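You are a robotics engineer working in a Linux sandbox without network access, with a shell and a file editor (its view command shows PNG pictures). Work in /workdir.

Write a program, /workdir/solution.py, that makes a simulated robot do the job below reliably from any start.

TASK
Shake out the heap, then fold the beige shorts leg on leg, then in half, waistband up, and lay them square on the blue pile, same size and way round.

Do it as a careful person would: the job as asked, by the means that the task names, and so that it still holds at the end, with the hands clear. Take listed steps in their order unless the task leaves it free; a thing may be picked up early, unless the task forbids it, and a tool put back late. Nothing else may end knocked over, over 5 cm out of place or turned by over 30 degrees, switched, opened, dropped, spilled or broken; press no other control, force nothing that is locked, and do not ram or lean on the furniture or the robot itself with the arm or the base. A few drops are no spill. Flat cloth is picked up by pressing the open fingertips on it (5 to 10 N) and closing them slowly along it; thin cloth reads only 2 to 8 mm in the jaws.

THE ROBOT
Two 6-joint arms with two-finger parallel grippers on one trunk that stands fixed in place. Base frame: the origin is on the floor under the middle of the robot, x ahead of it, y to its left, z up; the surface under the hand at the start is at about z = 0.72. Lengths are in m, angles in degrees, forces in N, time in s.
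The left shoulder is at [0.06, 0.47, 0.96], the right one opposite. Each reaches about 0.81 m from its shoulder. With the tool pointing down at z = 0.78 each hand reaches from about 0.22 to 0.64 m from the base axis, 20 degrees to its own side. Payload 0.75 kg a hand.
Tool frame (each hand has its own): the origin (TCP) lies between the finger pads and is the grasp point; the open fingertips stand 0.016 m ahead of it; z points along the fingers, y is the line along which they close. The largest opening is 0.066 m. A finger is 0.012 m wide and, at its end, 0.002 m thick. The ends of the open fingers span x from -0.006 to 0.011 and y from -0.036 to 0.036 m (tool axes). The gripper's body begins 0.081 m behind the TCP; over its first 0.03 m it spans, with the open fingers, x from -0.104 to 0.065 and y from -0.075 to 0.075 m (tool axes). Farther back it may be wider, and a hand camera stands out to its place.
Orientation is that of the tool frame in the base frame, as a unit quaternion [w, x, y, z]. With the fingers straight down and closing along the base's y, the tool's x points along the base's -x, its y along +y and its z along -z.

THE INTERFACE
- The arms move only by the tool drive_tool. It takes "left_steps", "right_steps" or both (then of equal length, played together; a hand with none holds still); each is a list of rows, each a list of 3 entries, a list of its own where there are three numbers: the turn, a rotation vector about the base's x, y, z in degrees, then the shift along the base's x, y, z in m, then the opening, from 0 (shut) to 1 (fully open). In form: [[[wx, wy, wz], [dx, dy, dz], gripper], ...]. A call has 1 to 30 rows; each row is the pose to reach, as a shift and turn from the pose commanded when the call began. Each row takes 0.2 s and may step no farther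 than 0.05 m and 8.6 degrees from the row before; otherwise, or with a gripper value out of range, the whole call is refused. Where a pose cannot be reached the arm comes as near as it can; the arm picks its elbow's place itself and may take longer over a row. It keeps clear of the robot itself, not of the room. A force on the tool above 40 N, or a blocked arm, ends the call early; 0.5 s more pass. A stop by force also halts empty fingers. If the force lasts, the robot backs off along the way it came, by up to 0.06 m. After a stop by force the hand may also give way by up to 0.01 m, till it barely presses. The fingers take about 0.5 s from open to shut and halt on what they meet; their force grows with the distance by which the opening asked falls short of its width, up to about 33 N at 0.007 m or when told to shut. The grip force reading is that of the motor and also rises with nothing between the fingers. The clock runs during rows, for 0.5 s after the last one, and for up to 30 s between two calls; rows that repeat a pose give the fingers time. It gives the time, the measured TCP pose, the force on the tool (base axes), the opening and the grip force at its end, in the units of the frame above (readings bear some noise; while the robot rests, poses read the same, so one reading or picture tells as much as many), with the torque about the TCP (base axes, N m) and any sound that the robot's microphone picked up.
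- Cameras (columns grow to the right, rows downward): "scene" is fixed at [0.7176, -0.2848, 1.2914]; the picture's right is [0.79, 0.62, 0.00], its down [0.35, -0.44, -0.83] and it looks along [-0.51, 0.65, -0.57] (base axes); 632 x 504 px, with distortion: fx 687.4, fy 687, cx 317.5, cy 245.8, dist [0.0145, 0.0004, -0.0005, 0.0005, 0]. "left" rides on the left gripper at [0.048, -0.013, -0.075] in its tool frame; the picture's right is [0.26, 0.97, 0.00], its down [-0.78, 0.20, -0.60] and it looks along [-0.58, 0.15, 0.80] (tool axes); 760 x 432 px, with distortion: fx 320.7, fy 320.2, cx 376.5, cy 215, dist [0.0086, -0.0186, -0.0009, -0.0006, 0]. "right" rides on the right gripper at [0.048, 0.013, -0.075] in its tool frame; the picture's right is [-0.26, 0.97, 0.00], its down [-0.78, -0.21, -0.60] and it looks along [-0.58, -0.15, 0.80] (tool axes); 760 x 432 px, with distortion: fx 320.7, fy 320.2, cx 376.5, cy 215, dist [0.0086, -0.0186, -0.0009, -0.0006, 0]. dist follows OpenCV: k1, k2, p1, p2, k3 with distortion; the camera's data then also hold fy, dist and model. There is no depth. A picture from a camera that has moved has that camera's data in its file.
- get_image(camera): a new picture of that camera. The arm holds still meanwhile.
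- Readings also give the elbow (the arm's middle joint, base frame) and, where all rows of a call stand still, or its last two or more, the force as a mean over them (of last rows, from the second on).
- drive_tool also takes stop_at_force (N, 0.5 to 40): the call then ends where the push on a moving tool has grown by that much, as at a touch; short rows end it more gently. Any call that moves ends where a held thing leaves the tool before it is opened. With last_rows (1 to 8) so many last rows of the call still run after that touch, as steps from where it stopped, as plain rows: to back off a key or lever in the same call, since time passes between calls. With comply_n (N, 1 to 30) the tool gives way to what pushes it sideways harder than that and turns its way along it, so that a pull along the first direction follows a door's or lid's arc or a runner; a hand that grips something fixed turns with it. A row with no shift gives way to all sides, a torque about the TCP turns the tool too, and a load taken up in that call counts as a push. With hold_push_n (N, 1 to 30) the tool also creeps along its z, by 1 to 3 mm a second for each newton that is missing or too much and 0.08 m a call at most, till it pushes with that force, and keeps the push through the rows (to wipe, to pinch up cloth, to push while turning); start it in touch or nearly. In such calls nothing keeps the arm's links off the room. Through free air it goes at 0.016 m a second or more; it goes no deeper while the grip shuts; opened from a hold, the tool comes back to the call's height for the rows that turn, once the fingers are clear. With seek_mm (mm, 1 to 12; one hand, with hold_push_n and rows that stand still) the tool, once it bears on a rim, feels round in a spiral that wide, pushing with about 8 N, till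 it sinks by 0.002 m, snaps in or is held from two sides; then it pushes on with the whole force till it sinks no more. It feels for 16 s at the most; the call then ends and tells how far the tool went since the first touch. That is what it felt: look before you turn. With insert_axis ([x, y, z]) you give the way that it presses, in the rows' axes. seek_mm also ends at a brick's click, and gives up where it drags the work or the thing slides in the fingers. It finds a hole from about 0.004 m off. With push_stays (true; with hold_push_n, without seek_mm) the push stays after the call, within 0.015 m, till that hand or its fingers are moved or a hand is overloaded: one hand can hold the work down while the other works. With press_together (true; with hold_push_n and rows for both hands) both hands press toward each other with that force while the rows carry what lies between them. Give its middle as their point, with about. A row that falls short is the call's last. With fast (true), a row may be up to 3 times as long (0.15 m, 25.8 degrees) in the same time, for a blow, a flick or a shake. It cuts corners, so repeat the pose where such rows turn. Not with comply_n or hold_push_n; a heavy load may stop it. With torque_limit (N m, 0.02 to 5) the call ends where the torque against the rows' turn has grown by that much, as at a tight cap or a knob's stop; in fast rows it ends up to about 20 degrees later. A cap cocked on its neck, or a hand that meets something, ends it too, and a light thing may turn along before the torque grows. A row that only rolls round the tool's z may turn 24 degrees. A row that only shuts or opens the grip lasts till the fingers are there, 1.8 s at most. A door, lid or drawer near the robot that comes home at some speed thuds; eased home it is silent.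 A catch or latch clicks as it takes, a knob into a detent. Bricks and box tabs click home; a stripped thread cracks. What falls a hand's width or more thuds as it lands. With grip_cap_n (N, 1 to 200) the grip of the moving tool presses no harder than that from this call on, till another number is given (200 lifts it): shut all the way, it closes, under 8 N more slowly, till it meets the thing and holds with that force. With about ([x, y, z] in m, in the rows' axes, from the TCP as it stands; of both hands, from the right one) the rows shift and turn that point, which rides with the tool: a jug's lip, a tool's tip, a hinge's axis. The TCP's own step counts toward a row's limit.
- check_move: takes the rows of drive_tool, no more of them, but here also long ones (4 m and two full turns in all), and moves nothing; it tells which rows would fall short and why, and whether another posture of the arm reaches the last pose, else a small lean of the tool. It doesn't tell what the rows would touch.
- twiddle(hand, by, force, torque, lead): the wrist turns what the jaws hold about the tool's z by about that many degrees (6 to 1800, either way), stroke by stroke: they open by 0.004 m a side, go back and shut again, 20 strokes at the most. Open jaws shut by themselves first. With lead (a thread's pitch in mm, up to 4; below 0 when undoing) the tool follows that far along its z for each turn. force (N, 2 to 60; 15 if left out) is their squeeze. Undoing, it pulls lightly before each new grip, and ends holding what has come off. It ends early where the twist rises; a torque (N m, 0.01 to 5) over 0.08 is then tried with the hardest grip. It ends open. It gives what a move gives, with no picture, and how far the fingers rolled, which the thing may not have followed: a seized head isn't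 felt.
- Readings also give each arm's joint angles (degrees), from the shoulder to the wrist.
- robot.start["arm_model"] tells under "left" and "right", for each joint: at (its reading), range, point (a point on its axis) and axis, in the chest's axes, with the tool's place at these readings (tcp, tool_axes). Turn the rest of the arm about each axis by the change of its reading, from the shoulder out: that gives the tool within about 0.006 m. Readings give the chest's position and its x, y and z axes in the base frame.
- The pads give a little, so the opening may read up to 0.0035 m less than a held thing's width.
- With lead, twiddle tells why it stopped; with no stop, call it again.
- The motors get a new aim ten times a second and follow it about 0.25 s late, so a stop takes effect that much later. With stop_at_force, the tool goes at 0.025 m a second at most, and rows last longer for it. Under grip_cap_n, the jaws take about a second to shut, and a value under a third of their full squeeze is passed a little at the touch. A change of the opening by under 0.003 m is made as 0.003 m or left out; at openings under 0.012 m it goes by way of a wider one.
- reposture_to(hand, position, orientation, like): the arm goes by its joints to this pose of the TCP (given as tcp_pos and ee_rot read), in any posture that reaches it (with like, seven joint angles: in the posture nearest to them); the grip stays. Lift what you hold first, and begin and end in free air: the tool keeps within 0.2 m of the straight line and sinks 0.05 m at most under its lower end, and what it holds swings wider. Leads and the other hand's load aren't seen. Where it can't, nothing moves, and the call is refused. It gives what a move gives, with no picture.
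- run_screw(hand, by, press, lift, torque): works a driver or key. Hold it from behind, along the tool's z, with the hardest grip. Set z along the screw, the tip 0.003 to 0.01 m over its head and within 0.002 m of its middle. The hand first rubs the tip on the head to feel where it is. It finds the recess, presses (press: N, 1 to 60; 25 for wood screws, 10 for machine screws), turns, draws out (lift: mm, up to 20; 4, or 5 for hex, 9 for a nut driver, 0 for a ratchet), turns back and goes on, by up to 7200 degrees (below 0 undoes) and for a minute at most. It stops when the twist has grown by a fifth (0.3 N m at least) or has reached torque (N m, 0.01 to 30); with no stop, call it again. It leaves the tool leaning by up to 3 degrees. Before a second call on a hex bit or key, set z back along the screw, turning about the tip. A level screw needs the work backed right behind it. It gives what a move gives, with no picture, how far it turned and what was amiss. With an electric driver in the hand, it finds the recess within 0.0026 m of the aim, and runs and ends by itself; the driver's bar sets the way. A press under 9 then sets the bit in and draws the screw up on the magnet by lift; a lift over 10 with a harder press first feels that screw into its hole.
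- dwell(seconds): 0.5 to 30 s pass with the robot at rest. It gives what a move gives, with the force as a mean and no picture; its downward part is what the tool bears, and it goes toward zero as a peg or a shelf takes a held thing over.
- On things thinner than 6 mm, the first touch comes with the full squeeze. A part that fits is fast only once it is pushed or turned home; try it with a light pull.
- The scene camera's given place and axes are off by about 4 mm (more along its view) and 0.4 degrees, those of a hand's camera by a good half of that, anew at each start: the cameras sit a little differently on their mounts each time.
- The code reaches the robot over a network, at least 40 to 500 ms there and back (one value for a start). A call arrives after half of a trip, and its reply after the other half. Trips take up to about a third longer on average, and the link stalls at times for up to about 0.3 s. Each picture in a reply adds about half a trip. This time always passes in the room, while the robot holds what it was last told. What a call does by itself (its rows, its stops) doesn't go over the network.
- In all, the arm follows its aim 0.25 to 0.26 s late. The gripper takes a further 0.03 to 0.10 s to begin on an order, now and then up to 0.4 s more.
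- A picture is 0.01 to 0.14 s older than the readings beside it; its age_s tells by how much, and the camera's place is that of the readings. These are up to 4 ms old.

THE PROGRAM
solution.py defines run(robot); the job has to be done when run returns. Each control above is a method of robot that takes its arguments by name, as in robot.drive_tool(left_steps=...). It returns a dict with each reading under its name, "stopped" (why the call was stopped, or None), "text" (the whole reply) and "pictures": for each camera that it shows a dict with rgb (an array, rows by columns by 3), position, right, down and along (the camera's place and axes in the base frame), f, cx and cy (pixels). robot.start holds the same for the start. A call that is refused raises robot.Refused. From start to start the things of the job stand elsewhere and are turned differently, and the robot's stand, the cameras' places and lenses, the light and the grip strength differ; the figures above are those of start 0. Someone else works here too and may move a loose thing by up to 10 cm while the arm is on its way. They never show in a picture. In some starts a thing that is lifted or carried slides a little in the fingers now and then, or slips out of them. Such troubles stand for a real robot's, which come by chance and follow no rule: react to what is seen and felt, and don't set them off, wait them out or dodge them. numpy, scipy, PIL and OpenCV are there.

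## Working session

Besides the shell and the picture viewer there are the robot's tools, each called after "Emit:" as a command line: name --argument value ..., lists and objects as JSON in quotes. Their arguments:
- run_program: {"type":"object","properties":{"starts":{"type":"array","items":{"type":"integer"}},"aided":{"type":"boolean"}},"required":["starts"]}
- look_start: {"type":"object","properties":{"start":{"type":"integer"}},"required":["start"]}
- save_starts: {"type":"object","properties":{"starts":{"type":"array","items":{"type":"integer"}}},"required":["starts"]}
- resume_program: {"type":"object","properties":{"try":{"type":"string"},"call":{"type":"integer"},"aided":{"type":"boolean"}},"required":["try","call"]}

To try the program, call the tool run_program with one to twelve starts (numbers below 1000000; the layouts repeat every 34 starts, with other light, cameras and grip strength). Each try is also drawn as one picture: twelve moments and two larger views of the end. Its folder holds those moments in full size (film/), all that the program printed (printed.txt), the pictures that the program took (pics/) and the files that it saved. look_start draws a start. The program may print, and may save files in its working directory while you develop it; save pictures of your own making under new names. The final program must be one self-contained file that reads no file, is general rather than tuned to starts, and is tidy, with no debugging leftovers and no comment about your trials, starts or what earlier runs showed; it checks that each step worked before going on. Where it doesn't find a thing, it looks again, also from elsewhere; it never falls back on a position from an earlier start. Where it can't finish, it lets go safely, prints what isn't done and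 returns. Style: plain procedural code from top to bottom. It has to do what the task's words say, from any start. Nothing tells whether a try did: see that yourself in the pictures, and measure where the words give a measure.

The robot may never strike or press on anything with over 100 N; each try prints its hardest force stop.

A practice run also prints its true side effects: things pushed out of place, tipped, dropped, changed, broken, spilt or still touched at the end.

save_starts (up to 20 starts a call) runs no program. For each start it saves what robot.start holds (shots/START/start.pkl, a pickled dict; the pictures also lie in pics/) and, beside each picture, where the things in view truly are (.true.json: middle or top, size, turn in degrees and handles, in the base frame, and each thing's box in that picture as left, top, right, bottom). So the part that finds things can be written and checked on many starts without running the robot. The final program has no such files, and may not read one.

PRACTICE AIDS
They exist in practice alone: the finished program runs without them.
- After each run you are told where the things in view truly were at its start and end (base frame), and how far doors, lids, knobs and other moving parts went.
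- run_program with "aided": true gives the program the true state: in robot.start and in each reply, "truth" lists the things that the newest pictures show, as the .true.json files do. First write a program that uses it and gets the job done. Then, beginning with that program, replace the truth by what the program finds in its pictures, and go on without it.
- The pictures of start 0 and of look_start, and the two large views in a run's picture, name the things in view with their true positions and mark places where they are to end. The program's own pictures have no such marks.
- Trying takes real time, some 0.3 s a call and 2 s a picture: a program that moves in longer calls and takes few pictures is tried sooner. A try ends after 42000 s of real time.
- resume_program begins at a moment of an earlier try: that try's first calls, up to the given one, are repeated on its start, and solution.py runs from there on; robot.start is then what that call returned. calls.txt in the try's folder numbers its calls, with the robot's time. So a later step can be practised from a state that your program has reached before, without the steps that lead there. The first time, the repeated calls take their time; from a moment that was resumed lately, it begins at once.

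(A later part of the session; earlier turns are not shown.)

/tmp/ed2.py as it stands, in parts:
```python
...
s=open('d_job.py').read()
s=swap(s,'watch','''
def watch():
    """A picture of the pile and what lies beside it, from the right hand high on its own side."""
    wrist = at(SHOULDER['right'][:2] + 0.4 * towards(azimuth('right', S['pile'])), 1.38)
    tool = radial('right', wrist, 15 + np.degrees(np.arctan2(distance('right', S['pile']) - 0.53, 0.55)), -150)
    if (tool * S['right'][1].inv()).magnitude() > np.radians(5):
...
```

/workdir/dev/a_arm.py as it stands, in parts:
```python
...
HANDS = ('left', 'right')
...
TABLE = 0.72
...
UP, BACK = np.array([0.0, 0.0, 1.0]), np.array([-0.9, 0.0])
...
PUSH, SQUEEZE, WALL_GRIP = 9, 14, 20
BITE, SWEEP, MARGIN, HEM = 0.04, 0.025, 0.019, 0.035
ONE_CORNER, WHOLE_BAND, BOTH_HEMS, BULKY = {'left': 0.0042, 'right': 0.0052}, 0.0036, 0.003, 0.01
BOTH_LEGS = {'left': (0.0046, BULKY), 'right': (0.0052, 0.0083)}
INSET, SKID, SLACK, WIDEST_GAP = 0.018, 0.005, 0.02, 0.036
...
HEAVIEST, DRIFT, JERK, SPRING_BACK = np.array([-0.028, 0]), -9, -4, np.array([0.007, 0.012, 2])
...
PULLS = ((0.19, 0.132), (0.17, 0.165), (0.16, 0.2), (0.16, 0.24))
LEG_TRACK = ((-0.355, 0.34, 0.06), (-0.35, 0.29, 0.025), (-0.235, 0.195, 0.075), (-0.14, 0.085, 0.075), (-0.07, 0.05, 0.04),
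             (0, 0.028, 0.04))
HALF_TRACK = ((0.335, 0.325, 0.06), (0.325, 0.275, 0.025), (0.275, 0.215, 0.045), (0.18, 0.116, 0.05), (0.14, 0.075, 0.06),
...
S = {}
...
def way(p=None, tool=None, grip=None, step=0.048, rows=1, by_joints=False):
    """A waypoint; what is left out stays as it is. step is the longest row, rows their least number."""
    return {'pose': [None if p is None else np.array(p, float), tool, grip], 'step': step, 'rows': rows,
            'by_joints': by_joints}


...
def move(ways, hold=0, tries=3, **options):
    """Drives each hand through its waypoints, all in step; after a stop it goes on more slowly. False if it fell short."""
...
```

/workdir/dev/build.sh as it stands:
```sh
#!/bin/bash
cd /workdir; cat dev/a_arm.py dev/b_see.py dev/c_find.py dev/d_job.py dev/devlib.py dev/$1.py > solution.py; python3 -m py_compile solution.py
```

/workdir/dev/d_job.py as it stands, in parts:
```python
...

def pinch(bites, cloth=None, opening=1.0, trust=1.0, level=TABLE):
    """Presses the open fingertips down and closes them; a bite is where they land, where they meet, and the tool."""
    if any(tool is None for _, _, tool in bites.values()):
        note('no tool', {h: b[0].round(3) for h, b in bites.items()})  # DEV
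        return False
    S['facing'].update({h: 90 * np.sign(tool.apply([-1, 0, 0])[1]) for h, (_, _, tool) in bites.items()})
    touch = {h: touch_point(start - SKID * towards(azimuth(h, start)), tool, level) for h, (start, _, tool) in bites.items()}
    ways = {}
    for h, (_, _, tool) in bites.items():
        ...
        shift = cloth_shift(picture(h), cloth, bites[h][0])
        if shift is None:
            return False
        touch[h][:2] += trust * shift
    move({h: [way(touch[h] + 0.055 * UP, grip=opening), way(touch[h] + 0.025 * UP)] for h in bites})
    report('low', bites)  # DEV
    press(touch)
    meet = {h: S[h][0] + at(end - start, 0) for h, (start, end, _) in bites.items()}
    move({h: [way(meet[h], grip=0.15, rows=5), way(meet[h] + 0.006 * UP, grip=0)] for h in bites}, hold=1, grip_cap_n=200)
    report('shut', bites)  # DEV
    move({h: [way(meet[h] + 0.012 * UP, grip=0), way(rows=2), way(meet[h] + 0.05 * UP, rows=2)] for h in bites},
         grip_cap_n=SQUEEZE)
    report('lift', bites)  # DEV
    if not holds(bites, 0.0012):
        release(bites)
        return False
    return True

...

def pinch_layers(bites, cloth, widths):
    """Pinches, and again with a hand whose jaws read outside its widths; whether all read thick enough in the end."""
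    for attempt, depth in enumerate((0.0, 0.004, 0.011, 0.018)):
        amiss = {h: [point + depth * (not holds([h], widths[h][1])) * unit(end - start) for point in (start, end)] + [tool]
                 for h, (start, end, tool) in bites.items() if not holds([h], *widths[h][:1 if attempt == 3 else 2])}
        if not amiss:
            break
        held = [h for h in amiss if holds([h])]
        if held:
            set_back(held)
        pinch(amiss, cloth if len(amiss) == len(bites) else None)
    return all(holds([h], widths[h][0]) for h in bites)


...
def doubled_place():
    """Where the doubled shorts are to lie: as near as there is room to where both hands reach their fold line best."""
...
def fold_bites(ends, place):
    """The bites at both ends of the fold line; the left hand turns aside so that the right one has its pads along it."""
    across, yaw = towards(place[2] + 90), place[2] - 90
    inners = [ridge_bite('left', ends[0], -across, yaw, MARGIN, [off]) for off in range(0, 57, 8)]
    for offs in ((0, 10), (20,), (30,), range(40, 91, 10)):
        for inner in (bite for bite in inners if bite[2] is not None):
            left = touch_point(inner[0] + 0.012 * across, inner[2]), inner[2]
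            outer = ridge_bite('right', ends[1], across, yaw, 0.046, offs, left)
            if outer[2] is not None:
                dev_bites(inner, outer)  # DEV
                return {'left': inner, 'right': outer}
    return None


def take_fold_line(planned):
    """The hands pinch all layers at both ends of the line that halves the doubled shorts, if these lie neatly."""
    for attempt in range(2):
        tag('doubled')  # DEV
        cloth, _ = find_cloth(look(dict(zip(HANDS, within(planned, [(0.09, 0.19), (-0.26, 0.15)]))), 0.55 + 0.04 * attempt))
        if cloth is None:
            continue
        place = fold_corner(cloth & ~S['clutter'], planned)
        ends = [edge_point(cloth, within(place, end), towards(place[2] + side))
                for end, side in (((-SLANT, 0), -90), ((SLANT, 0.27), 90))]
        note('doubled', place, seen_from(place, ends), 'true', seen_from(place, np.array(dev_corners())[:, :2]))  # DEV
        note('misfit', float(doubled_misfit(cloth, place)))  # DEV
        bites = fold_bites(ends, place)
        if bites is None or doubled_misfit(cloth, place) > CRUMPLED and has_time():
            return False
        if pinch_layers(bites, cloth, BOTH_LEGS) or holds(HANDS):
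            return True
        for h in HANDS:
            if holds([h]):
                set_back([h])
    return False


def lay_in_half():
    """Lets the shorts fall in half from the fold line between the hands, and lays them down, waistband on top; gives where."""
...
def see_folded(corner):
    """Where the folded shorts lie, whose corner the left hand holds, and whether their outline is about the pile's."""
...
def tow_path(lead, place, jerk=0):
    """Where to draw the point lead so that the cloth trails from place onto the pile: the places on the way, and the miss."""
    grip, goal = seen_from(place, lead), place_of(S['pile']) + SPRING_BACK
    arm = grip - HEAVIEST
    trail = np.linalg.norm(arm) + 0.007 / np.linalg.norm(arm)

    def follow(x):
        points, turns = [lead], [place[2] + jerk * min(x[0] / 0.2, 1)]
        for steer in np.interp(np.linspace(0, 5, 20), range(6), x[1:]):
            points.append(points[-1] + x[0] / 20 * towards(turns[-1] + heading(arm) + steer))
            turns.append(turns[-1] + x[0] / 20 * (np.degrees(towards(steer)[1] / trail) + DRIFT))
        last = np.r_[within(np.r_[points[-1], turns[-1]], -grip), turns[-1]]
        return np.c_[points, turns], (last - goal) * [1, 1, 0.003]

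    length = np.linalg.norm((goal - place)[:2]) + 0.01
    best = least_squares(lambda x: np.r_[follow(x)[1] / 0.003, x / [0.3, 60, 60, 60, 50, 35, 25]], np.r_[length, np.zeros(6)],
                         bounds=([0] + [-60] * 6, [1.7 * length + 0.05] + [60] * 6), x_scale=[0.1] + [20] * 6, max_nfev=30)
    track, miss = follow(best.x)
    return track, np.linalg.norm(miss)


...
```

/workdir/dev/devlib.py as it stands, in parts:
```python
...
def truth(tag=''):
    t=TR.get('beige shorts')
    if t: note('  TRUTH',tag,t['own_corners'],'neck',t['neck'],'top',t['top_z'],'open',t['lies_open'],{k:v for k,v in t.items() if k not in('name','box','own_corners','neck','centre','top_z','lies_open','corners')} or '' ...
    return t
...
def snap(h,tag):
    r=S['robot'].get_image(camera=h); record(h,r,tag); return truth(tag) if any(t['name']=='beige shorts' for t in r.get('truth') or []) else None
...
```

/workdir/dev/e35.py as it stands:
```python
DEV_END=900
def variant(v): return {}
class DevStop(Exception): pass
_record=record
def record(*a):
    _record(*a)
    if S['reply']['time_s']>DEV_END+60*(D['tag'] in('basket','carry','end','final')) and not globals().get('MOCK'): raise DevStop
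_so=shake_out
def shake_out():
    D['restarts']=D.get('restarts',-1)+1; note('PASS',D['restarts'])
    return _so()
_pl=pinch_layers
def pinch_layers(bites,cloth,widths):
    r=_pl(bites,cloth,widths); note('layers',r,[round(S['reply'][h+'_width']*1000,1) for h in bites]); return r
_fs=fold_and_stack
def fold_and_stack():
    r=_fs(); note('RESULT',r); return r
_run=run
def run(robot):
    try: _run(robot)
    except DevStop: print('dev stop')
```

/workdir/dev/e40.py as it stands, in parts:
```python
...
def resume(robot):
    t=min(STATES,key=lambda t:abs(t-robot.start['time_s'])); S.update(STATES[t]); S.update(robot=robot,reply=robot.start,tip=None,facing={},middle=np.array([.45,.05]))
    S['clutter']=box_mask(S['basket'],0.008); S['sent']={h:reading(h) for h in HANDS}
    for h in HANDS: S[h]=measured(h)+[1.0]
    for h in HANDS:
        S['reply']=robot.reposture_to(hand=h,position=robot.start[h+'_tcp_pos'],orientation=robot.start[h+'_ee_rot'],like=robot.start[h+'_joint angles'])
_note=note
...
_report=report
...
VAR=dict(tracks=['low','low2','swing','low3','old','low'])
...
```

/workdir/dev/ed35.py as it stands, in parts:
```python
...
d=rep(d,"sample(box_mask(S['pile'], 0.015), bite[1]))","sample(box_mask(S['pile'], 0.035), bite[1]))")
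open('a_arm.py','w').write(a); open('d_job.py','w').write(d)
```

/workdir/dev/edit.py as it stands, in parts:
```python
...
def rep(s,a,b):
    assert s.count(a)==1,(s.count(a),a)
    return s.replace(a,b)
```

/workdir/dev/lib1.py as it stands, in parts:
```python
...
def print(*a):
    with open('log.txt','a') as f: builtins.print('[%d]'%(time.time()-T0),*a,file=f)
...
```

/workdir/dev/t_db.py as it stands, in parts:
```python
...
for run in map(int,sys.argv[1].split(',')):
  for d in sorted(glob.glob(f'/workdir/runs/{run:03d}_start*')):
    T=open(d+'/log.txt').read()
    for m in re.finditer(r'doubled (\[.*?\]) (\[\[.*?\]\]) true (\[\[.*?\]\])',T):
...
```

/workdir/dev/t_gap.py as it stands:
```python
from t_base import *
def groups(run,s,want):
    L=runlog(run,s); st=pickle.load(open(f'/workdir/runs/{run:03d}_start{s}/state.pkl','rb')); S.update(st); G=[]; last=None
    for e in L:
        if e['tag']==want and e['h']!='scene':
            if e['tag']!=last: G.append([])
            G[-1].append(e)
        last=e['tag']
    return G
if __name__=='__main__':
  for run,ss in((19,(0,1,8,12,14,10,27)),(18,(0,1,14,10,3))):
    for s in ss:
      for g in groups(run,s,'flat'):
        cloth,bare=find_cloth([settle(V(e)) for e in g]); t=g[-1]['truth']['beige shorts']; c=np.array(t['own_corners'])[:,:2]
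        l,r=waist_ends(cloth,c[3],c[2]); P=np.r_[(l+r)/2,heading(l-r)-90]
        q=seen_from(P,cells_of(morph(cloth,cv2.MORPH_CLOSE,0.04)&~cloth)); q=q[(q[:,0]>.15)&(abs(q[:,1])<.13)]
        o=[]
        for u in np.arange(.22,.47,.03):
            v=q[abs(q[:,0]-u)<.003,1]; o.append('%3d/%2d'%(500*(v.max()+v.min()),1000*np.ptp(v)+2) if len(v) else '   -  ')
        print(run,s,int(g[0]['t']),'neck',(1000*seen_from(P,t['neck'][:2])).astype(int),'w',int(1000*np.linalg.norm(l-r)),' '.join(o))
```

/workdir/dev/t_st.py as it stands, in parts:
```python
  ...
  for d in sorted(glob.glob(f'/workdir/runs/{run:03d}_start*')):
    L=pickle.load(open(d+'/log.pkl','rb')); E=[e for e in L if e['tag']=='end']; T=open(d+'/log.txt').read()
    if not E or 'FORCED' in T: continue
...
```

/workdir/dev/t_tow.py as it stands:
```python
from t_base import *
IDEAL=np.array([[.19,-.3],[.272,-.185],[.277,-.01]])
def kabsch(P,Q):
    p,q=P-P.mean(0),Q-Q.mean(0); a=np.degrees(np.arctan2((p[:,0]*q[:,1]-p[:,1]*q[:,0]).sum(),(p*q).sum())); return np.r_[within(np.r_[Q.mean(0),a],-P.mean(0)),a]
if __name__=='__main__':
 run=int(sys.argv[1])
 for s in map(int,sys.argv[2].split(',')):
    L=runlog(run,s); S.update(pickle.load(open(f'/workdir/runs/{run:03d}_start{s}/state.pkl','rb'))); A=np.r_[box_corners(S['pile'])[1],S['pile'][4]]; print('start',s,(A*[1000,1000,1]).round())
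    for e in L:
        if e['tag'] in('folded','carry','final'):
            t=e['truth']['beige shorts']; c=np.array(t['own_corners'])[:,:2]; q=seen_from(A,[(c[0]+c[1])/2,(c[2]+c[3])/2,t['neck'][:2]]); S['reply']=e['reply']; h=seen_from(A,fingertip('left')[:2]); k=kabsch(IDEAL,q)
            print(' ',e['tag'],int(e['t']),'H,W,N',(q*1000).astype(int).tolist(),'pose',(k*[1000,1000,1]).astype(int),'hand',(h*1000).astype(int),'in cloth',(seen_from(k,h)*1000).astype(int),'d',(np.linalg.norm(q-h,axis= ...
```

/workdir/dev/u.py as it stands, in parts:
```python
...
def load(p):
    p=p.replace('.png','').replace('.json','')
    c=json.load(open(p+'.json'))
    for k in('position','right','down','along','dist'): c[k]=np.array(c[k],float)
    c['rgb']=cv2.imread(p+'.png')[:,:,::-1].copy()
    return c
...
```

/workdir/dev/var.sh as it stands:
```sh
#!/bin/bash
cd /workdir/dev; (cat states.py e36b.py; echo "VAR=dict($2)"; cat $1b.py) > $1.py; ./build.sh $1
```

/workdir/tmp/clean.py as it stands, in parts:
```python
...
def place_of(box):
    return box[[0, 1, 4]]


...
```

Emit:
resume_program --try "035_start410" --call 87 --aided true

```text
start 410: the program ran to its end; ended at 201 s after 31 calls; force stops 0; side effects: shorts is still touched; picture: runs/045_start410/film.png
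truly, at the start (base frame, m): beige shorts middle [0.461, -0.061, 0.753], its own corners (two of the hem, then the upper outer ends) [[0.507, -0.071, 0.721], [0.498, 0.059, 0.721], [0.393, 0.057, 0.726], [0.368, -0.091, 0.722]], the middle of its top edge [0.441, 0.015, 0.721], 18% lying open
truly, at the end (base frame, m): beige shorts middle [0.465, 0.006, 0.731], its own corners (two of the hem, then the upper outer ends) [[0.287, 0.219, 0.727], [0.331, 0.235, 0.728], [0.444, -0.218, 0.731], [0.446, -0.227, 0.752]], the middle of its top edge [0.598, -0.2, 0.738], 43% lying open; pile board middle [0.453, 0.39, 0.724], turned -109.0 degrees; folded blue shorts middle [0.447, 0.386, 0.752], turned -108.0 degrees; folded blue shorts middle [0.455, 0.39, 0.736], turned -111.0 degrees
lane [5.43e-01 6.00e-03 1.30e+01] span 0.378 place [5.80e-01 6.00e-02 1.03e+02] scale 0.99823844220618
OFF hung H0[-191,214,224] H1[-110,213,281] W2[-163,-191,277] W3[-200,-201,287] dH [81. -1.] dW [37. 10.]
OFF laid low H0[-194,264,5] H1[-144,271,14] W2[-149,-196,9] W3[-152,-203,29] dH [50.  7.] dW [4. 7.]
OFF hung H0[-146,212,237] H1[-109,195,275] W2[-172,-188,275] W3[-203,-195,286] dH [ 37. -17.] dW [31.  7.]
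OFF laid low2 H0[-198,265,4] H1[-138,267,14] W2[-142,-199,9] W3[-148,-207,29] dH [60.  2.] dW [6. 8.]
OFF hung H0[-156,204,224] H1[-122,196,266] W2[-173,-191,279] W3[-202,-199,288] dH [34. -8.] dW [28.  8.]
OFF laid swing H0[-62,241,30] H1[-151,268,13] W2[-150,-195,12] W3[-148,-200,31] dH [-89.  27.] dW [-2.  5.]
OFF hung H0[-159,224,226] H1[-131,211,260] W2[-184,-192,280] W3[-208,-200,291] dH [ 29. -14.] dW [25.  9.]
STOPPED None row 11 (row 11: the arm would meet the robot's body; short by 0.034 m and 6.0 degrees) [4, 11, 15, 19, 21]
OFF laid low3 H0[-192,265,12] H1[-153,271,13] W2[-148,-197,11] W3[-149,-204,31] dH [39.  6.] dW [2. 7.]
OFF hung H0[-165,225,230] H1[-132,209,265] W2[-184,-199,282] W3[-212,-208,293] dH [ 33. -16.] dW [28.  9.]
OFF laid old H0[-201,260,9] H1[-128,262,11] W2[-148,-198,14] W3[-147,-206,34] dH [72.  3.] dW [-1.  8.]
OFF hung H0[-162,228,236] H1[-130,208,271] W2[-189,-191,275] W3[-216,-200,287] dH [ 31. -21.] dW [28.  9.]
OFF laid low H0[-201,265,7] H1[-155,271,8] W2[-147,-196,11] W3[-147,-205,32] dH [46.  6.] dW [0. 9.]
```

```bash
cd /workdir/dev; cat t_size.py | head -30; cat ends035.txt | cut -c1-140 | head -14; sed -n 166,189p c_find.py
```

```text
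from t_tow import *
from t_gap import groups
run=int(sys.argv[1]); ims=[]
for s in map(int,sys.argv[2].split(',')):
    G=groups(run,s,'pile')
    if not G or not groups(run,s,'folded'): continue
    pile=find_pile([settle(V(e)) for e in G[-1]]); S['pile']=fit_box(pile); S['goal']=S['pile'][[0,1,4]]; S['shape']=seen_from(S['goal'],outline(pile)); A=seen_from(S['goal'],box_corners(S['pile'])[1]); out=[]
    for g in (groups(run,s,'folded') if 'E' not in sys.argv else [])+groups(run,s,'end')[-1:]:
        W=[settle(V(e)) for e in g]; t=g[-1]['truth']['beige shorts']; c=np.array(t['own_corners'])[:,:2]; k=kabsch(IDEAL+A,np.array([(c[0]+c[1])/2,(c[2]+c[3])/2,t['neck'][:2]])); tg=g[0]['tag']
        if tg=='end':
            guess=S['goal']; p=find_shape(W,guess,guess[:2],.3); m=blobs(morph((cloth_evidence(W,.772)>0)&box_mask(S['pile'],.05),cv2.MORPH_OPEN,.004))[0]; q=seen_from(S['goal'],outline(m)); b=g[-1]['truth'].get('folded blue shorts'); B=np.r_[b['centre'][:2],b['yaw']+90]; Q=seen_from(B,np.array(t['corners'])[:,:2])
            out.append('E out n,r,f,l %s true %s'%((np.r_[-q.min(0),q.max(0)]*1000-[139,155]*2).round().astype(int).tolist(),(np.r_[-Q.min(0),Q.max(0)]*1000-[139,158]*2).round().astype(int).tolist()))
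        else:
            h=fingertip('left')[:2]; a=k[2]-10; guess=np.r_[within(np.r_[h,a],-A-[.033,-.02]),a]; p=find_shape(W,guess,h,1); m=find_cloth(W)[0]; ln=outline(m); ln=ln[np.linalg.norm(ln-h,axis=1)>.13]; C=np.array(t['corners'])[:,:2]
            out.append('F %s true %s fill %.2f %.2f'%((np.ptp(seen_from(p,ln),axis=0)*1000).round(),(np.linalg.norm(C-np.roll(C,1,0),axis=1)*1000).round(),m[polygon_mask(within(p,S['shape']))].mean(),polygon_mask(within(p,S['shape']))[m].mean()))
        im=rgbmap(W,.772 if tg=='end' else .732); poly(im,within(p,S['shape']),(255,0,0)); poly(im,outline(m),(255,255,0)); poly(im,np.array(t['corners'])[:,:2],(0,255,255)); im=np.pad(im,((0,200),(0,200),(0,0))); ims.append(lab(cv2.resize(pic(im,p[0]-.24,p[0]+.24,p[1]-.24,p[1]+.24),(480,480)),str(s)))
    print(s,' | '.join(out).replace(', ',','))
mont(ims,'/workdir/tmp/a.png',int(sys.argv[3]),int(sys.argv[4]))
410 [[0.407,0.252],[0.555,0.302],[0.572,0.358],[0.468,0.281],[0.583,0.427]] 0.449 0.385 -108
411 [[0.532,0.292],[0.545,0.3],[0.589,0.428],[0.573,0.424],[0.546,0.602]] 0.457 0.426 -75
412 [[0.387,0.287],[0.535,0.422],[0.515,0.475],[0.502,0.425],[0.512,0.61]] 0.394 0.459 -86
413 [[0.408,0.224],[0.439,0.233],[0.572,0.305],[0.533,0.307],[0.613,0.459]] 0.441 0.372 -110
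414 [[0.465,0.477],[0.509,0.52],[0.545,0.655],[0.525,0.628],[0.491,0.798]] 0.4 0.631 -74
415 [[0.457,0.442],[0.465,0.467],[0.543,0.626],[0.509,0.598],[0.494,0.772]] 0.384 0.602 -78
416 [[0.459,0.389],[0.462,0.386],[0.534,0.515],[0.506,0.513],[0.507,0.687]] 0.39 0.534 -85
417 [[0.52,0.263],[0.555,0.299],[0.602,0.425],[0.594,0.425],[0.568,0.597]] 0.459 0.417 -79
418 [[0.434,0.287],[0.504,0.347],[0.569,0.456],[0.525,0.419],[0.547,0.596]] 0.421 0.461 -89
419 [[0.422,0.371],[0.439,0.374],[0.535,0.492],[0.508,0.502],[0.527,0.668]] 0.388 0.518 -90
420 [[0.367,0.283],[0.42,0.298],[0.515,0.363],[0.501,0.371],[0.56,0.527]] 0.403 0.418 -100
421 [[0.532,0.386],[0.557,0.409],[0.626,0.518],[0.613,0.507],[0.626,0.683]] 0.492 0.538 -89
    return fit_box(found[0]) if found else None


def best_fit(seen, shape, guess, pivot, stiffness, span=35):
    """The place near guess where an outline covers most evidence; it turns freely about pivot, and shifts against stiffness."""
    half, fits = 125, []
    patch = cv2.getRectSubPix(cv2.GaussianBlur(seen, (0, 0), 4), (2 * (half + span) + 1,) * 2, tuple(to_cell(guess)))
    shifts = (np.mgrid[:2 * span + 1, :2 * span + 1][::-1].reshape(2, -1).T - span) * CELL
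    for turn in range(-25, 26):
        line = np.int32(np.round(within(np.array([half, half, guess[2] + turn]), shape / CELL)))
        stencil = cv2.fillPoly(np.zeros((2 * half + 1,) * 2, np.float32), [line], 1)
        swing = within(np.r_[pivot, turn], guess[:2] - pivot) - guess[:2]
        score = cv2.matchTemplate(patch, stencil, cv2.TM_CCORR).ravel() - stiffness * ((shifts - swing) ** 2).sum(1) / CELL ** 2
        fits.append((score.max() - 0.3 * turn ** 2, guess + np.r_[shifts[score.argmax()], turn]))
    return max(fits, key=lambda fit: fit[0])[1]


def find_shape(views, guess, pivot, stiffness, lifted=False):
    """The place near guess of cloth with the pile's outline; its near edge is left out if that is lifted."""
    on_pile = sample(box_mask(S['pile']), within(guess, 0.7 * S['shape'])).mean()
    seen = cloth_evidence(views, TABLE + 0.012 + PILE_HEIGHT * on_pile)
    if lifted:
        seen[box_mask(np.r_[within(guess, (-0.17, 0)), 0.2, 0.5, guess[2]])] = 0
    return best_fit(seen, S['shape'], guess, pivot, stiffness)
```

```bash
cd /workdir/dev; cat > t_fin.py <<'EOF'
"""t_fin.py RUNS : final true corner places in the pile's frame (logged runs), with the program's own estimate"""
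import re,glob,sys,pickle,numpy as np
def rot(a): a=np.radians(a); return np.array([[np.cos(a),np.sin(a)],[-np.sin(a),np.cos(a)]])
rows=[]
for run in map(int,sys.argv[1].split(',')):
  for d in sorted(glob.glob(f'/workdir/runs/{run:03d}_start*')):
    try: L=pickle.load(open(d+'/log.pkl','rb'))
    except Exception: continue
    E=[e for e in L if e['tag']=='end']; T=open(d+'/log.txt').read(); st=re.findall(r'stacked (\[.*?\]) (\S+)',T)
    if not E or not st: continue
    t=E[-1]['truth']; b,s=t.get('folded blue shorts'),t['beige shorts']; yaw=(b['yaw']+90+90)%180-90
    f=lambda P:(np.array(P)[...,:2]-b['centre'][:2])@rot(yaw).T*1000
    Q,c,n=f(s['corners']),f(s['own_corners']),f(s['neck']); o=np.r_[-Q.min(0),Q.max(0)]-[139,158]*2
    e=np.array(eval(st[-1][0])); e=np.r_[e[:2]@rot(yaw).T*1000,e[2]]
    ed=[Q[(i+1)%4]-Q[i] for i in range(4)]; turn=np.mean([(np.degrees(np.arctan2(x[1],x[0]))+45)%90-45 for x in ed])
    rows.append(np.r_[yaw,o,turn,e]); I=lambda x:str(np.round(x).astype(int).tolist()).replace(' ','')
    print(run,d.split('start')[1].rjust(3),'yaw%4d'%yaw,'n,r,f,l',I(o).ljust(17),'turn%3d'%round(turn),'own',I(e).ljust(13),'tows',len(st),'H',I(c[:2]),'W',I(c[2:]),'open',s['lies_open'])
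R=np.array(rows); g=np.abs(R[:,1:5]).max(1)<45; R=R[g]; A=np.c_[np.ones(len(R)),R[:,0]]; k=np.linalg.lstsq(A,R[:,1:],rcond=None)[0]
np.set_printoptions(precision=1,suppress=True); print('n,r,f,l,turn,own x y t'); print('mean',k[0]); print('per deg',k[1].round(2)); print('sd',(R[:,1:]-A@k).std(0),len(R))
EOF
python3 t_fin.py 29,30,31,33
```

```text
29  12 yaw -10 n,r,f,l [12,-2,-2,4]      turn-11 own [-3,-5,-2]    tows 1 H [[7,-170],[48,-146]] W [[125,-26],[112,-32]] open 0.33
29  17 yaw -11 n,r,f,l [5,-8,-7,-3]      turn -6 own [-6,-5,0]     tows 1 H [[9,-155],[46,-151]] W [[148,-23],[112,-18]] open 0.32
29   2 yaw -18 n,r,f,l [34,-16,-9,-3]    turn-16 own [-27,5,-8]    tows 1 H [[-1,-93],[6,-137]] W [[115,-21],[74,-39]] open 0.3
29   5 yaw -20 n,r,f,l [-4,-26,-6,-28]   turn -2 own [-15,1,-4]    tows 1 H [[26,-125],[23,-95]] W [[83,-57],[111,-24]] open 0.27
29   6 yaw  16 n,r,f,l [-21,-14,6,-10]   turn -6 own [2,-6,1]      tows 1 H [[34,-148],[63,-144]] W [[158,-25],[124,-21]] open 0.31
29   8 yaw   5 n,r,f,l [9,-23,1,-7]      turn -6 own [-2,1,-2]     tows 1 H [[10,-169],[75,-126]] W [[138,-35],[128,-21]] open 0.32
30 240 yaw -18 n,r,f,l [10,-17,-2,-2]    turn -4 own [-9,-2,1]     tows 1 H [[10,-148],[47,-130]] W [[140,-17],[120,-22]] open 0.32
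30 242 yaw   4 n,r,f,l [-4,-25,-3,-3]    turn -6 own [-1,-4,0]     tows 2 H [[33,-149],[64,-133]] W [[133,-22],[130,-22]] open 0.31
30 243 yaw -20 n,r,f,l [-30,-8,-4,4]     turn -3 own [11,-3,5]     tows 2 H [[33,-168],[67,-150]] W [[162,-15],[142,1]] open 0.32
30 247 yaw  11 n,r,f,l [-18,-18,9,-1]    turn -6 own [7,-4,2]      tows 2 H [[33,-153],[75,-140]] W [[162,-13],[139,-7]] open 0.32
30 248 yaw   1 n,r,f,l [-8,-10,3,-7]     turn -5 own [-2,-5,0]     tows 2 H [[24,-160],[69,-141]] W [[154,-24],[124,-20]] open 0.33
30 252 yaw   7 n,r,f,l [-6,-19,-1,-9]    turn -6 own [2,-6,0]      tows 1 H [[31,-162],[73,-139]] W [[144,-15],[126,-15]] open 0.31
30 253 yaw  21 n,r,f,l [-16,-1,6,7]      turn -6 own [9,-5,0]      tows 2 H [[43,-167],[72,-143]] W [[154,-9],[137,-26]] open 0.32
30 254 yaw  14 n,r,f,l [-20,11,4,3]      turn -7 own [9,-5,1]      tows 2 H [[60,-140],[85,-157]] W [[169,-27],[136,-8]] open 0.31
30 262 yaw   2 n,r,f,l [-17,-2,-12,-4]   turn -5 own [5,-2,1]      tows 2 H [[61,-143],[73,-147]] W [[158,-16],[127,-16]] open 0.31
30 271 yaw   8 n,r,f,l [-3,0,1,1]        turn -6 own [3,-3,2]      tows 1 H [[16,-174],[46,-158]] W [[145,-18],[145,-17]] open 0.32
33 349 yaw  19 n,r,f,l [58,-8,-37,-1]    turn-10 own [4,-14,3]     tows 3 H [[-60,-174],[79,-145]] W [[114,-32],[74,-36]] open 0.34
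33 354 yaw   7 n,r,f,l [27,304,86,-369]  turn-27 own [31,-345,-41] tows 4 H [[-29,-382],[141,-347]] W [[159,-422],[116,-449]] open 0.28
33 357 yaw -11 n,r,f,l [7,-5,-20,-4]     turn -2 own [4,-12,2]     tows 2 H [[2,-180],[95,-160]] W [[161,-15],[125,-20]] open 0.34
33 364 yaw   2 n,r,f,l [0,6,5,-7]        turn-11 own [-4,-4,-1]    tows 1 H [[14,-157],[40,-156]] W [[125,-17],[129,-18]] open 0.31
33 369 yaw  31 n,r,f,l [51,0,2,17]       turn-21 own [2,-10,0]     tows 3 H [[-42,-148],[-27,-145]] W [[115,-16],[86,-35]] open 0.33
n,r,f,l,turn,own x y t
mean [-4.3 -9.6 -1.5 -3.8 -6.3 -0.6 -3.7 -0.1]
per deg [-0.6  0.2  0.4  0.1 -0.   0.4 -0.1  0.1]
sd [13.1 10.1  5.3  7.3  3.3  7.4  3.3  2.7] 18
```

```bash
cd /workdir/dev; cat edit.py; cat > ed46.py <<'EOF'
from edit import *
a=open('a_arm_035.py').read(); d=open('d_job_035.py').read()
a=rep(a,'''LEG_TRACK = ((-0.355, 0.34, 0.06), (-0.35, 0.29, 0.025), (-0.235, 0.195, 0.075), (-0.14, 0.085, 0.075), (-0.07, 0.05, 0.04),
             (0, 0.028, 0.04))''','''LEG_TRACK = ((-0.355, 0.34, 0.06), (-0.355, 0.15, 0.035), (-0.15, 0.125, 0.04), (-0.07, 0.055, 0.04), (0, 0.028, 0.04))''')
a=rep(a,"BITE, SWEEP, MARGIN, HEM = 0.04, 0.025, 0.019, 0.035","BITE, SWEEP, MARGIN, HEM, SIDE_MARGIN, FIRM = 0.04, 0.025, 0.019, 0.035, 0.046, 0.01")
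a=rep(a,"BOTH_LEGS = {'left': (0.0046, BULKY), 'right': (0.0052, 0.0083)}","BOTH_LEGS = {'left': (0.004, BULKY), 'right': (0.004, BULKY)}")
d=rep(d,"def pinch(bites, cloth=None, opening=1.0, trust=1.0, level=TABLE):","def pinch(bites, cloth=None, opening=1.0, trust=1.0, level=TABLE, firm=0.0):")
d=rep(d,'''    move({h: [way(meet[h], grip=0.15, rows=5), way(meet[h] + 0.006 * UP, grip=0)] for h in bites}, hold=1, grip_cap_n=200)
''','''    if firm:
        move({h: [way(S[h][0] - firm * UP, rows=2)] for h in bites}, hold=1)
        report('firm', bites)  # DEV
    move({h: [way(meet[h] - firm * UP, grip=0.15, rows=5), way(meet[h] + (0.006 - firm) * UP, grip=0)] for h in bites},
         hold=1, grip_cap_n=200)
''')
d=rep(d,"def pinch_layers(bites, cloth, widths):","def pinch_layers(bites, cloth, widths, firm=0.0):")
d=rep(d,"        pinch(amiss, cloth if len(amiss) == len(bites) else None)","        pinch(amiss, cloth if len(amiss) == len(bites) else None, firm=firm)")
d=rep(d,"across, yaw, 0.046, offs, left)","across, yaw, SIDE_MARGIN, offs, left)")
d=rep(d,"pinch_layers(bites, cloth, BOTH_LEGS)","pinch_layers(bites, cloth, BOTH_LEGS, FIRM)")
d=rep(d,"place_of(S['pile']) + SPRING_BACK\n","place_of(S['pile']) + SPRING_BACK - [0.00045 * S['pile'][4], 0, 0]\n")
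open('a_arm.py','w').write(a); open('d_job.py','w').write(d)
EOF
python3 ed46.py
sed -i 's/def pinch_layers(bites,cloth,widths):/def pinch_layers(bites,cloth,widths,*a):/; s/r=_pl(bites,cloth,widths)/r=_pl(bites,cloth,widths,*a)/' e35.py
cat > e41b.py <<'EOF'
globals().update(VAR)
def offsets(tag_):
    t=snap('scene',tag_)
    if t:
        c=np.array(t['own_corners']); c0=D.setdefault('c0',c); m=(c-c0)[:,1]*1000
        print('OFF',tag_,'H',((c[1]-c[0])*1000).round(),'W',((c[3]-c[2])*1000).round(),'gather H0,H1,W2,W3',m.round(),[round(S['reply'][h+'_width']*1000,1) for h in HANDS])
def note(*a):
    _note(*a)
    if a[0] in('firm','STOPPED','bites','folded'): print(*[np.round(x,3).tolist() if isinstance(x,(np.ndarray,float)) else x for x in a])
def report(tag_,hands=HANDS):
    _report(tag_,hands)
    if tag_ in('lift','hung'): offsets(tag_)
def run(robot):
    resume(robot); offsets('start')
    if take_fold_line(doubled_place()): see_folded(lay_in_half()); offsets('folded')
EOF
./var.sh e41 "SIDE_MARGIN=0.07"
```

```text
import re
def swap(s,name,new):
    m=re.search(r'^def %s\(.*?(?=^def |^# ----|\Z)'%name,s,re.S|re.M); assert m,name
    return s[:m.start()]+(new.strip('\n')+'\n\n\n' if new else '')+s[m.end():]
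def rep(s,a,b):
    assert s.count(a)==1,(s.count(a),a)
    return s.replace(a,b)
```

Emit:
resume_program --try "035_start412" --call 100 --aided true

```text
start 412: the program ran to its end; ended at 214 s after 23 calls; force stops 0; side effects: shorts is still touched; picture: runs/046_start412/film.png
truly, at the start (base frame, m): beige shorts middle [0.449, 0.031, 0.753], its own corners (two of the hem, then the upper outer ends) [[0.403, 0.041, 0.721], [0.412, -0.089, 0.721], [0.517, -0.087, 0.726], [0.542, 0.061, 0.722]], the middle of its top edge [0.469, -0.045, 0.721], 18% lying open; folded blue shorts middle [0.394, 0.459, 0.752], turned -86.0 degrees; folded blue shorts middle [0.4, 0.465, 0.736], turned -89.0 degrees; pile board middle [0.398, 0.464, 0.724], turned -87.0 degrees
truly, at the end (base frame, m): beige shorts middle [0.462, 0.115, 0.731], its own corners (two of the hem, then the upper outer ends) [[0.447, -0.022, 0.722], [0.484, -0.048, 0.726], [0.608, 0.048, 0.727], [0.601, 0.05, 0.754]], the middle of its top edge [0.641, 0.213, 0.743], 31% lying open; pile board middle [0.398, 0.464, 0.724], turned -87.0 degrees; folded blue shorts middle [0.394, 0.459, 0.752], turned -86.0 degrees; folded blue shorts middle [0.4, 0.465, 0.736], turned -89.0 degrees
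OFF start H [12. 19. -4.] W [-10.  -8.  19.] gather H0,H1,W2,W3 [0. 0. 0. 0.] [65.8, 65.8]
bites [([0.563, 0.078], (-23, 20)), ([0.37, 0.083], (9, 40))]
firm left [0.562, 0.076, 0.743] err [9, -7, 15] r [0.6, -2.3, 0.0] Fz 19.0 w 65.8 g 0.4
firm right [0.364, 0.086, 0.74] err [6, 9, 14] r [-1.1, -2.1, -0.3] Fz 15.5 w 65.8 g 0.2
OFF lift H [ 9. 23. -1.] W [-8.  1. 24.] gather H0,H1,W2,W3 [-33. -29.  23.  32.] [6.4, 7.9]
OFF hung H [ 25. -11. -23.] W [29. -8. 17.] gather H0,H1,W2,W3 [-269. -299.  247.  247.] [6.1, 7.1]
folded [0.472, 0.102, -17.0] grip [-0.097, 0.099] [0.020999999716877937, 0.007000000216066837]
OFF folded H [ 37. -26.   4.] W [-7.  2. 27.] gather H0,H1,W2,W3 [-274. -319.  228.  238.] [6.0, 66.0]
```

```bash
cd /workdir/runs; for r in 04[0-3]_start412 03[6-9]_start412; do echo $r; grep -h "^VAR=" $r/solution.py; grep -h "^OFF" $r/printed.txt | tail -3; done 2>/dev/null | cut -c1-140 | tail -24
```

```text
OFF lift H [14. 37. -5.] W [-9.  1. 23.] gather H0,H1,W2,W3 [-31. -13.  24.  33.] [6.2, 4.6]
OFF up H [14. 30. -7.] W [-10.   0.  22.] gather H0,H1,W2,W3 [-107.  -96.  102.  110.] [6.2, 4.4]
041_start412
VAR=dict(deeper=0.018,full=1)
OFF lift H [17. 34. -1.] W [-9.  0. 23.] gather H0,H1,W2,W3 [-35. -20.  26.  34.] [6.2, 5.0]
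OFF hung H [ 50.   0. -38.] W [ 18. -30.  24.] gather H0,H1,W2,W3 [-300. -319.  251.  229.] [6.2, 4.7]
OFF folded H [53.  5. 11.] W [-19. -22.  17.] gather H0,H1,W2,W3 [-299. -313.  239.  225.] [6.1, 66.0]
036_start412
OFF lift H [5.0, 38.0, -10.0] W [-15.0, 2.0, 20.0]
OFF hung H [52.0, -15.0, -42.0] W [23.0, -20.0, 19.0]
OFF folded H [57.0, -24.0, 13.0] W [-11.0, -9.0, 21.0]
037_start412
OFF lift H [13.0, 33.0, -3.0] W [-10.0, -1.0, 23.0]
OFF hung H [1.0, 189.0, -131.0] W [0.0, -57.0, 26.0]
OFF folded H [130.0, 160.0, -1.0] W [-23.0, -45.0, 8.0]
038_start412
OFF carry H [48.0, 193.0, -169.0] W [-28.0, -107.0, 59.0]
OFF carry H [-15.0, 195.0, -167.0] W [12.0, -105.0, 55.0]
OFF shaken H [13.0, 197.0, -150.0] W [0.0, -81.0, 38.0]
039_start412
VAR=dict(deeper=0.010)
OFF start H [12. 19. -4.] W [-10.  -8.  19.] gather H0,H1,W2,W3 [0. 0. 0. 0.] [65.8, 65.8]
OFF lift H [16. 27. -4.] W [-10.   0.  23.] gather H0,H1,W2,W3 [-23. -15.  22.  30.] [5.4, 6.4]
OFF up H [19. 25. -9.] W [-10.  -1.  22.] gather H0,H1,W2,W3 [-105.  -99.  104.  111.] [5.4, 6.4]
```

```bash
cd /workdir/runs; python3 -c "
import cv2,glob,numpy as np
I=[]
for r in ('046_start412','041_start412'):
    F=sorted(glob.glob(r+'/pics/*right.png')); S=sorted(glob.glob(r+'/pics/*scene.png'))
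    I.append(np.hstack([cv2.imread(F[-1]),cv2.resize(cv2.imread(S[-2]),(542,432)),cv2.resize(cv2.imread(S[-1]),(542,432))]))
cv2.imwrite('/workdir/tmp/a.png',cv2.resize(np.vstack(I),None,fx=.85,fy=.85))"
```

```text
(no output)
```

View /workdir/tmp/a.png

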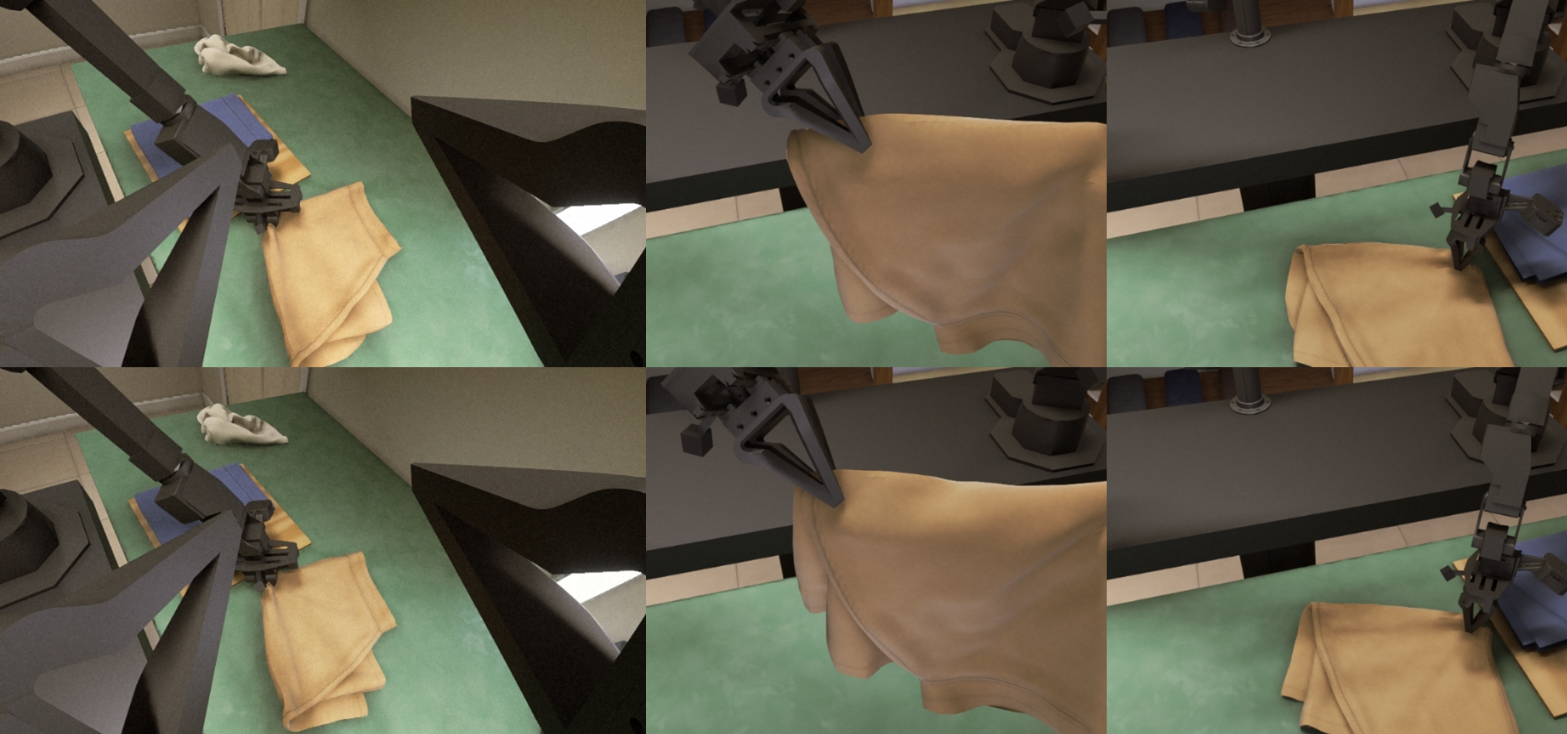

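```bash
cd /workdir/dev; sed -i 's/0.035, 0.046, 0.01$/0.035, 0.068, 0.01/' a_arm.py ed46.py; sed -i 's/0.035, 0.046, 0.01")/0.035, 0.068, 0.01")/' ed46.py; grep -n "SIDE_MARGIN" a_arm.py; (cat e35.py; cat <<'EOF'
_rp=report
def report(tag_,hands=HANDS):
    _rp(tag_,hands)
    if not globals().get('MOCK') and (tag_=='hung' or tag_=='lift' and D['tag']=='hover' and D.get('half')): snap('scene','s_'+tag_+str(D.get('half',0)))
_tf=take_fold_line
def take_fold_line(p):
    D['half']=1; return _tf(p)
_fl=fold_legs
def fold_legs(*a):
    D['half']=0; return _fl(*a)
_so2=shake_out
def shake_out():
    D['half']=0; return _so2()
EOF
) > e42.py; ./build.sh e42; cd ..; timeout 500 python3 dev/mock.py 181 185 2>&1 | tail -5 | cut -c1-200
```

```text
29:BITE, SWEEP, MARGIN, HEM, SIDE_MARGIN, FIRM = 0.04, 0.025, 0.019, 0.035, 0.068, 0.01
181 t 207.5 hover gap (0.113, 'y-', 'motor') row 2 / 9 end 0.2 [array([0.55, 0.1 , 0.93]), array([0.38, 0.05, 0.93])]
Not done: the blue pile has shifted.
181 time 266 basket
185 t 207.3 hover gap (0.112, 'y-', 'motor') row 3 / 9 end 0.187 [array([0.56, 0.13, 0.98]), array([0.39, 0.07, 0.98])]
185 time 268 basket
```

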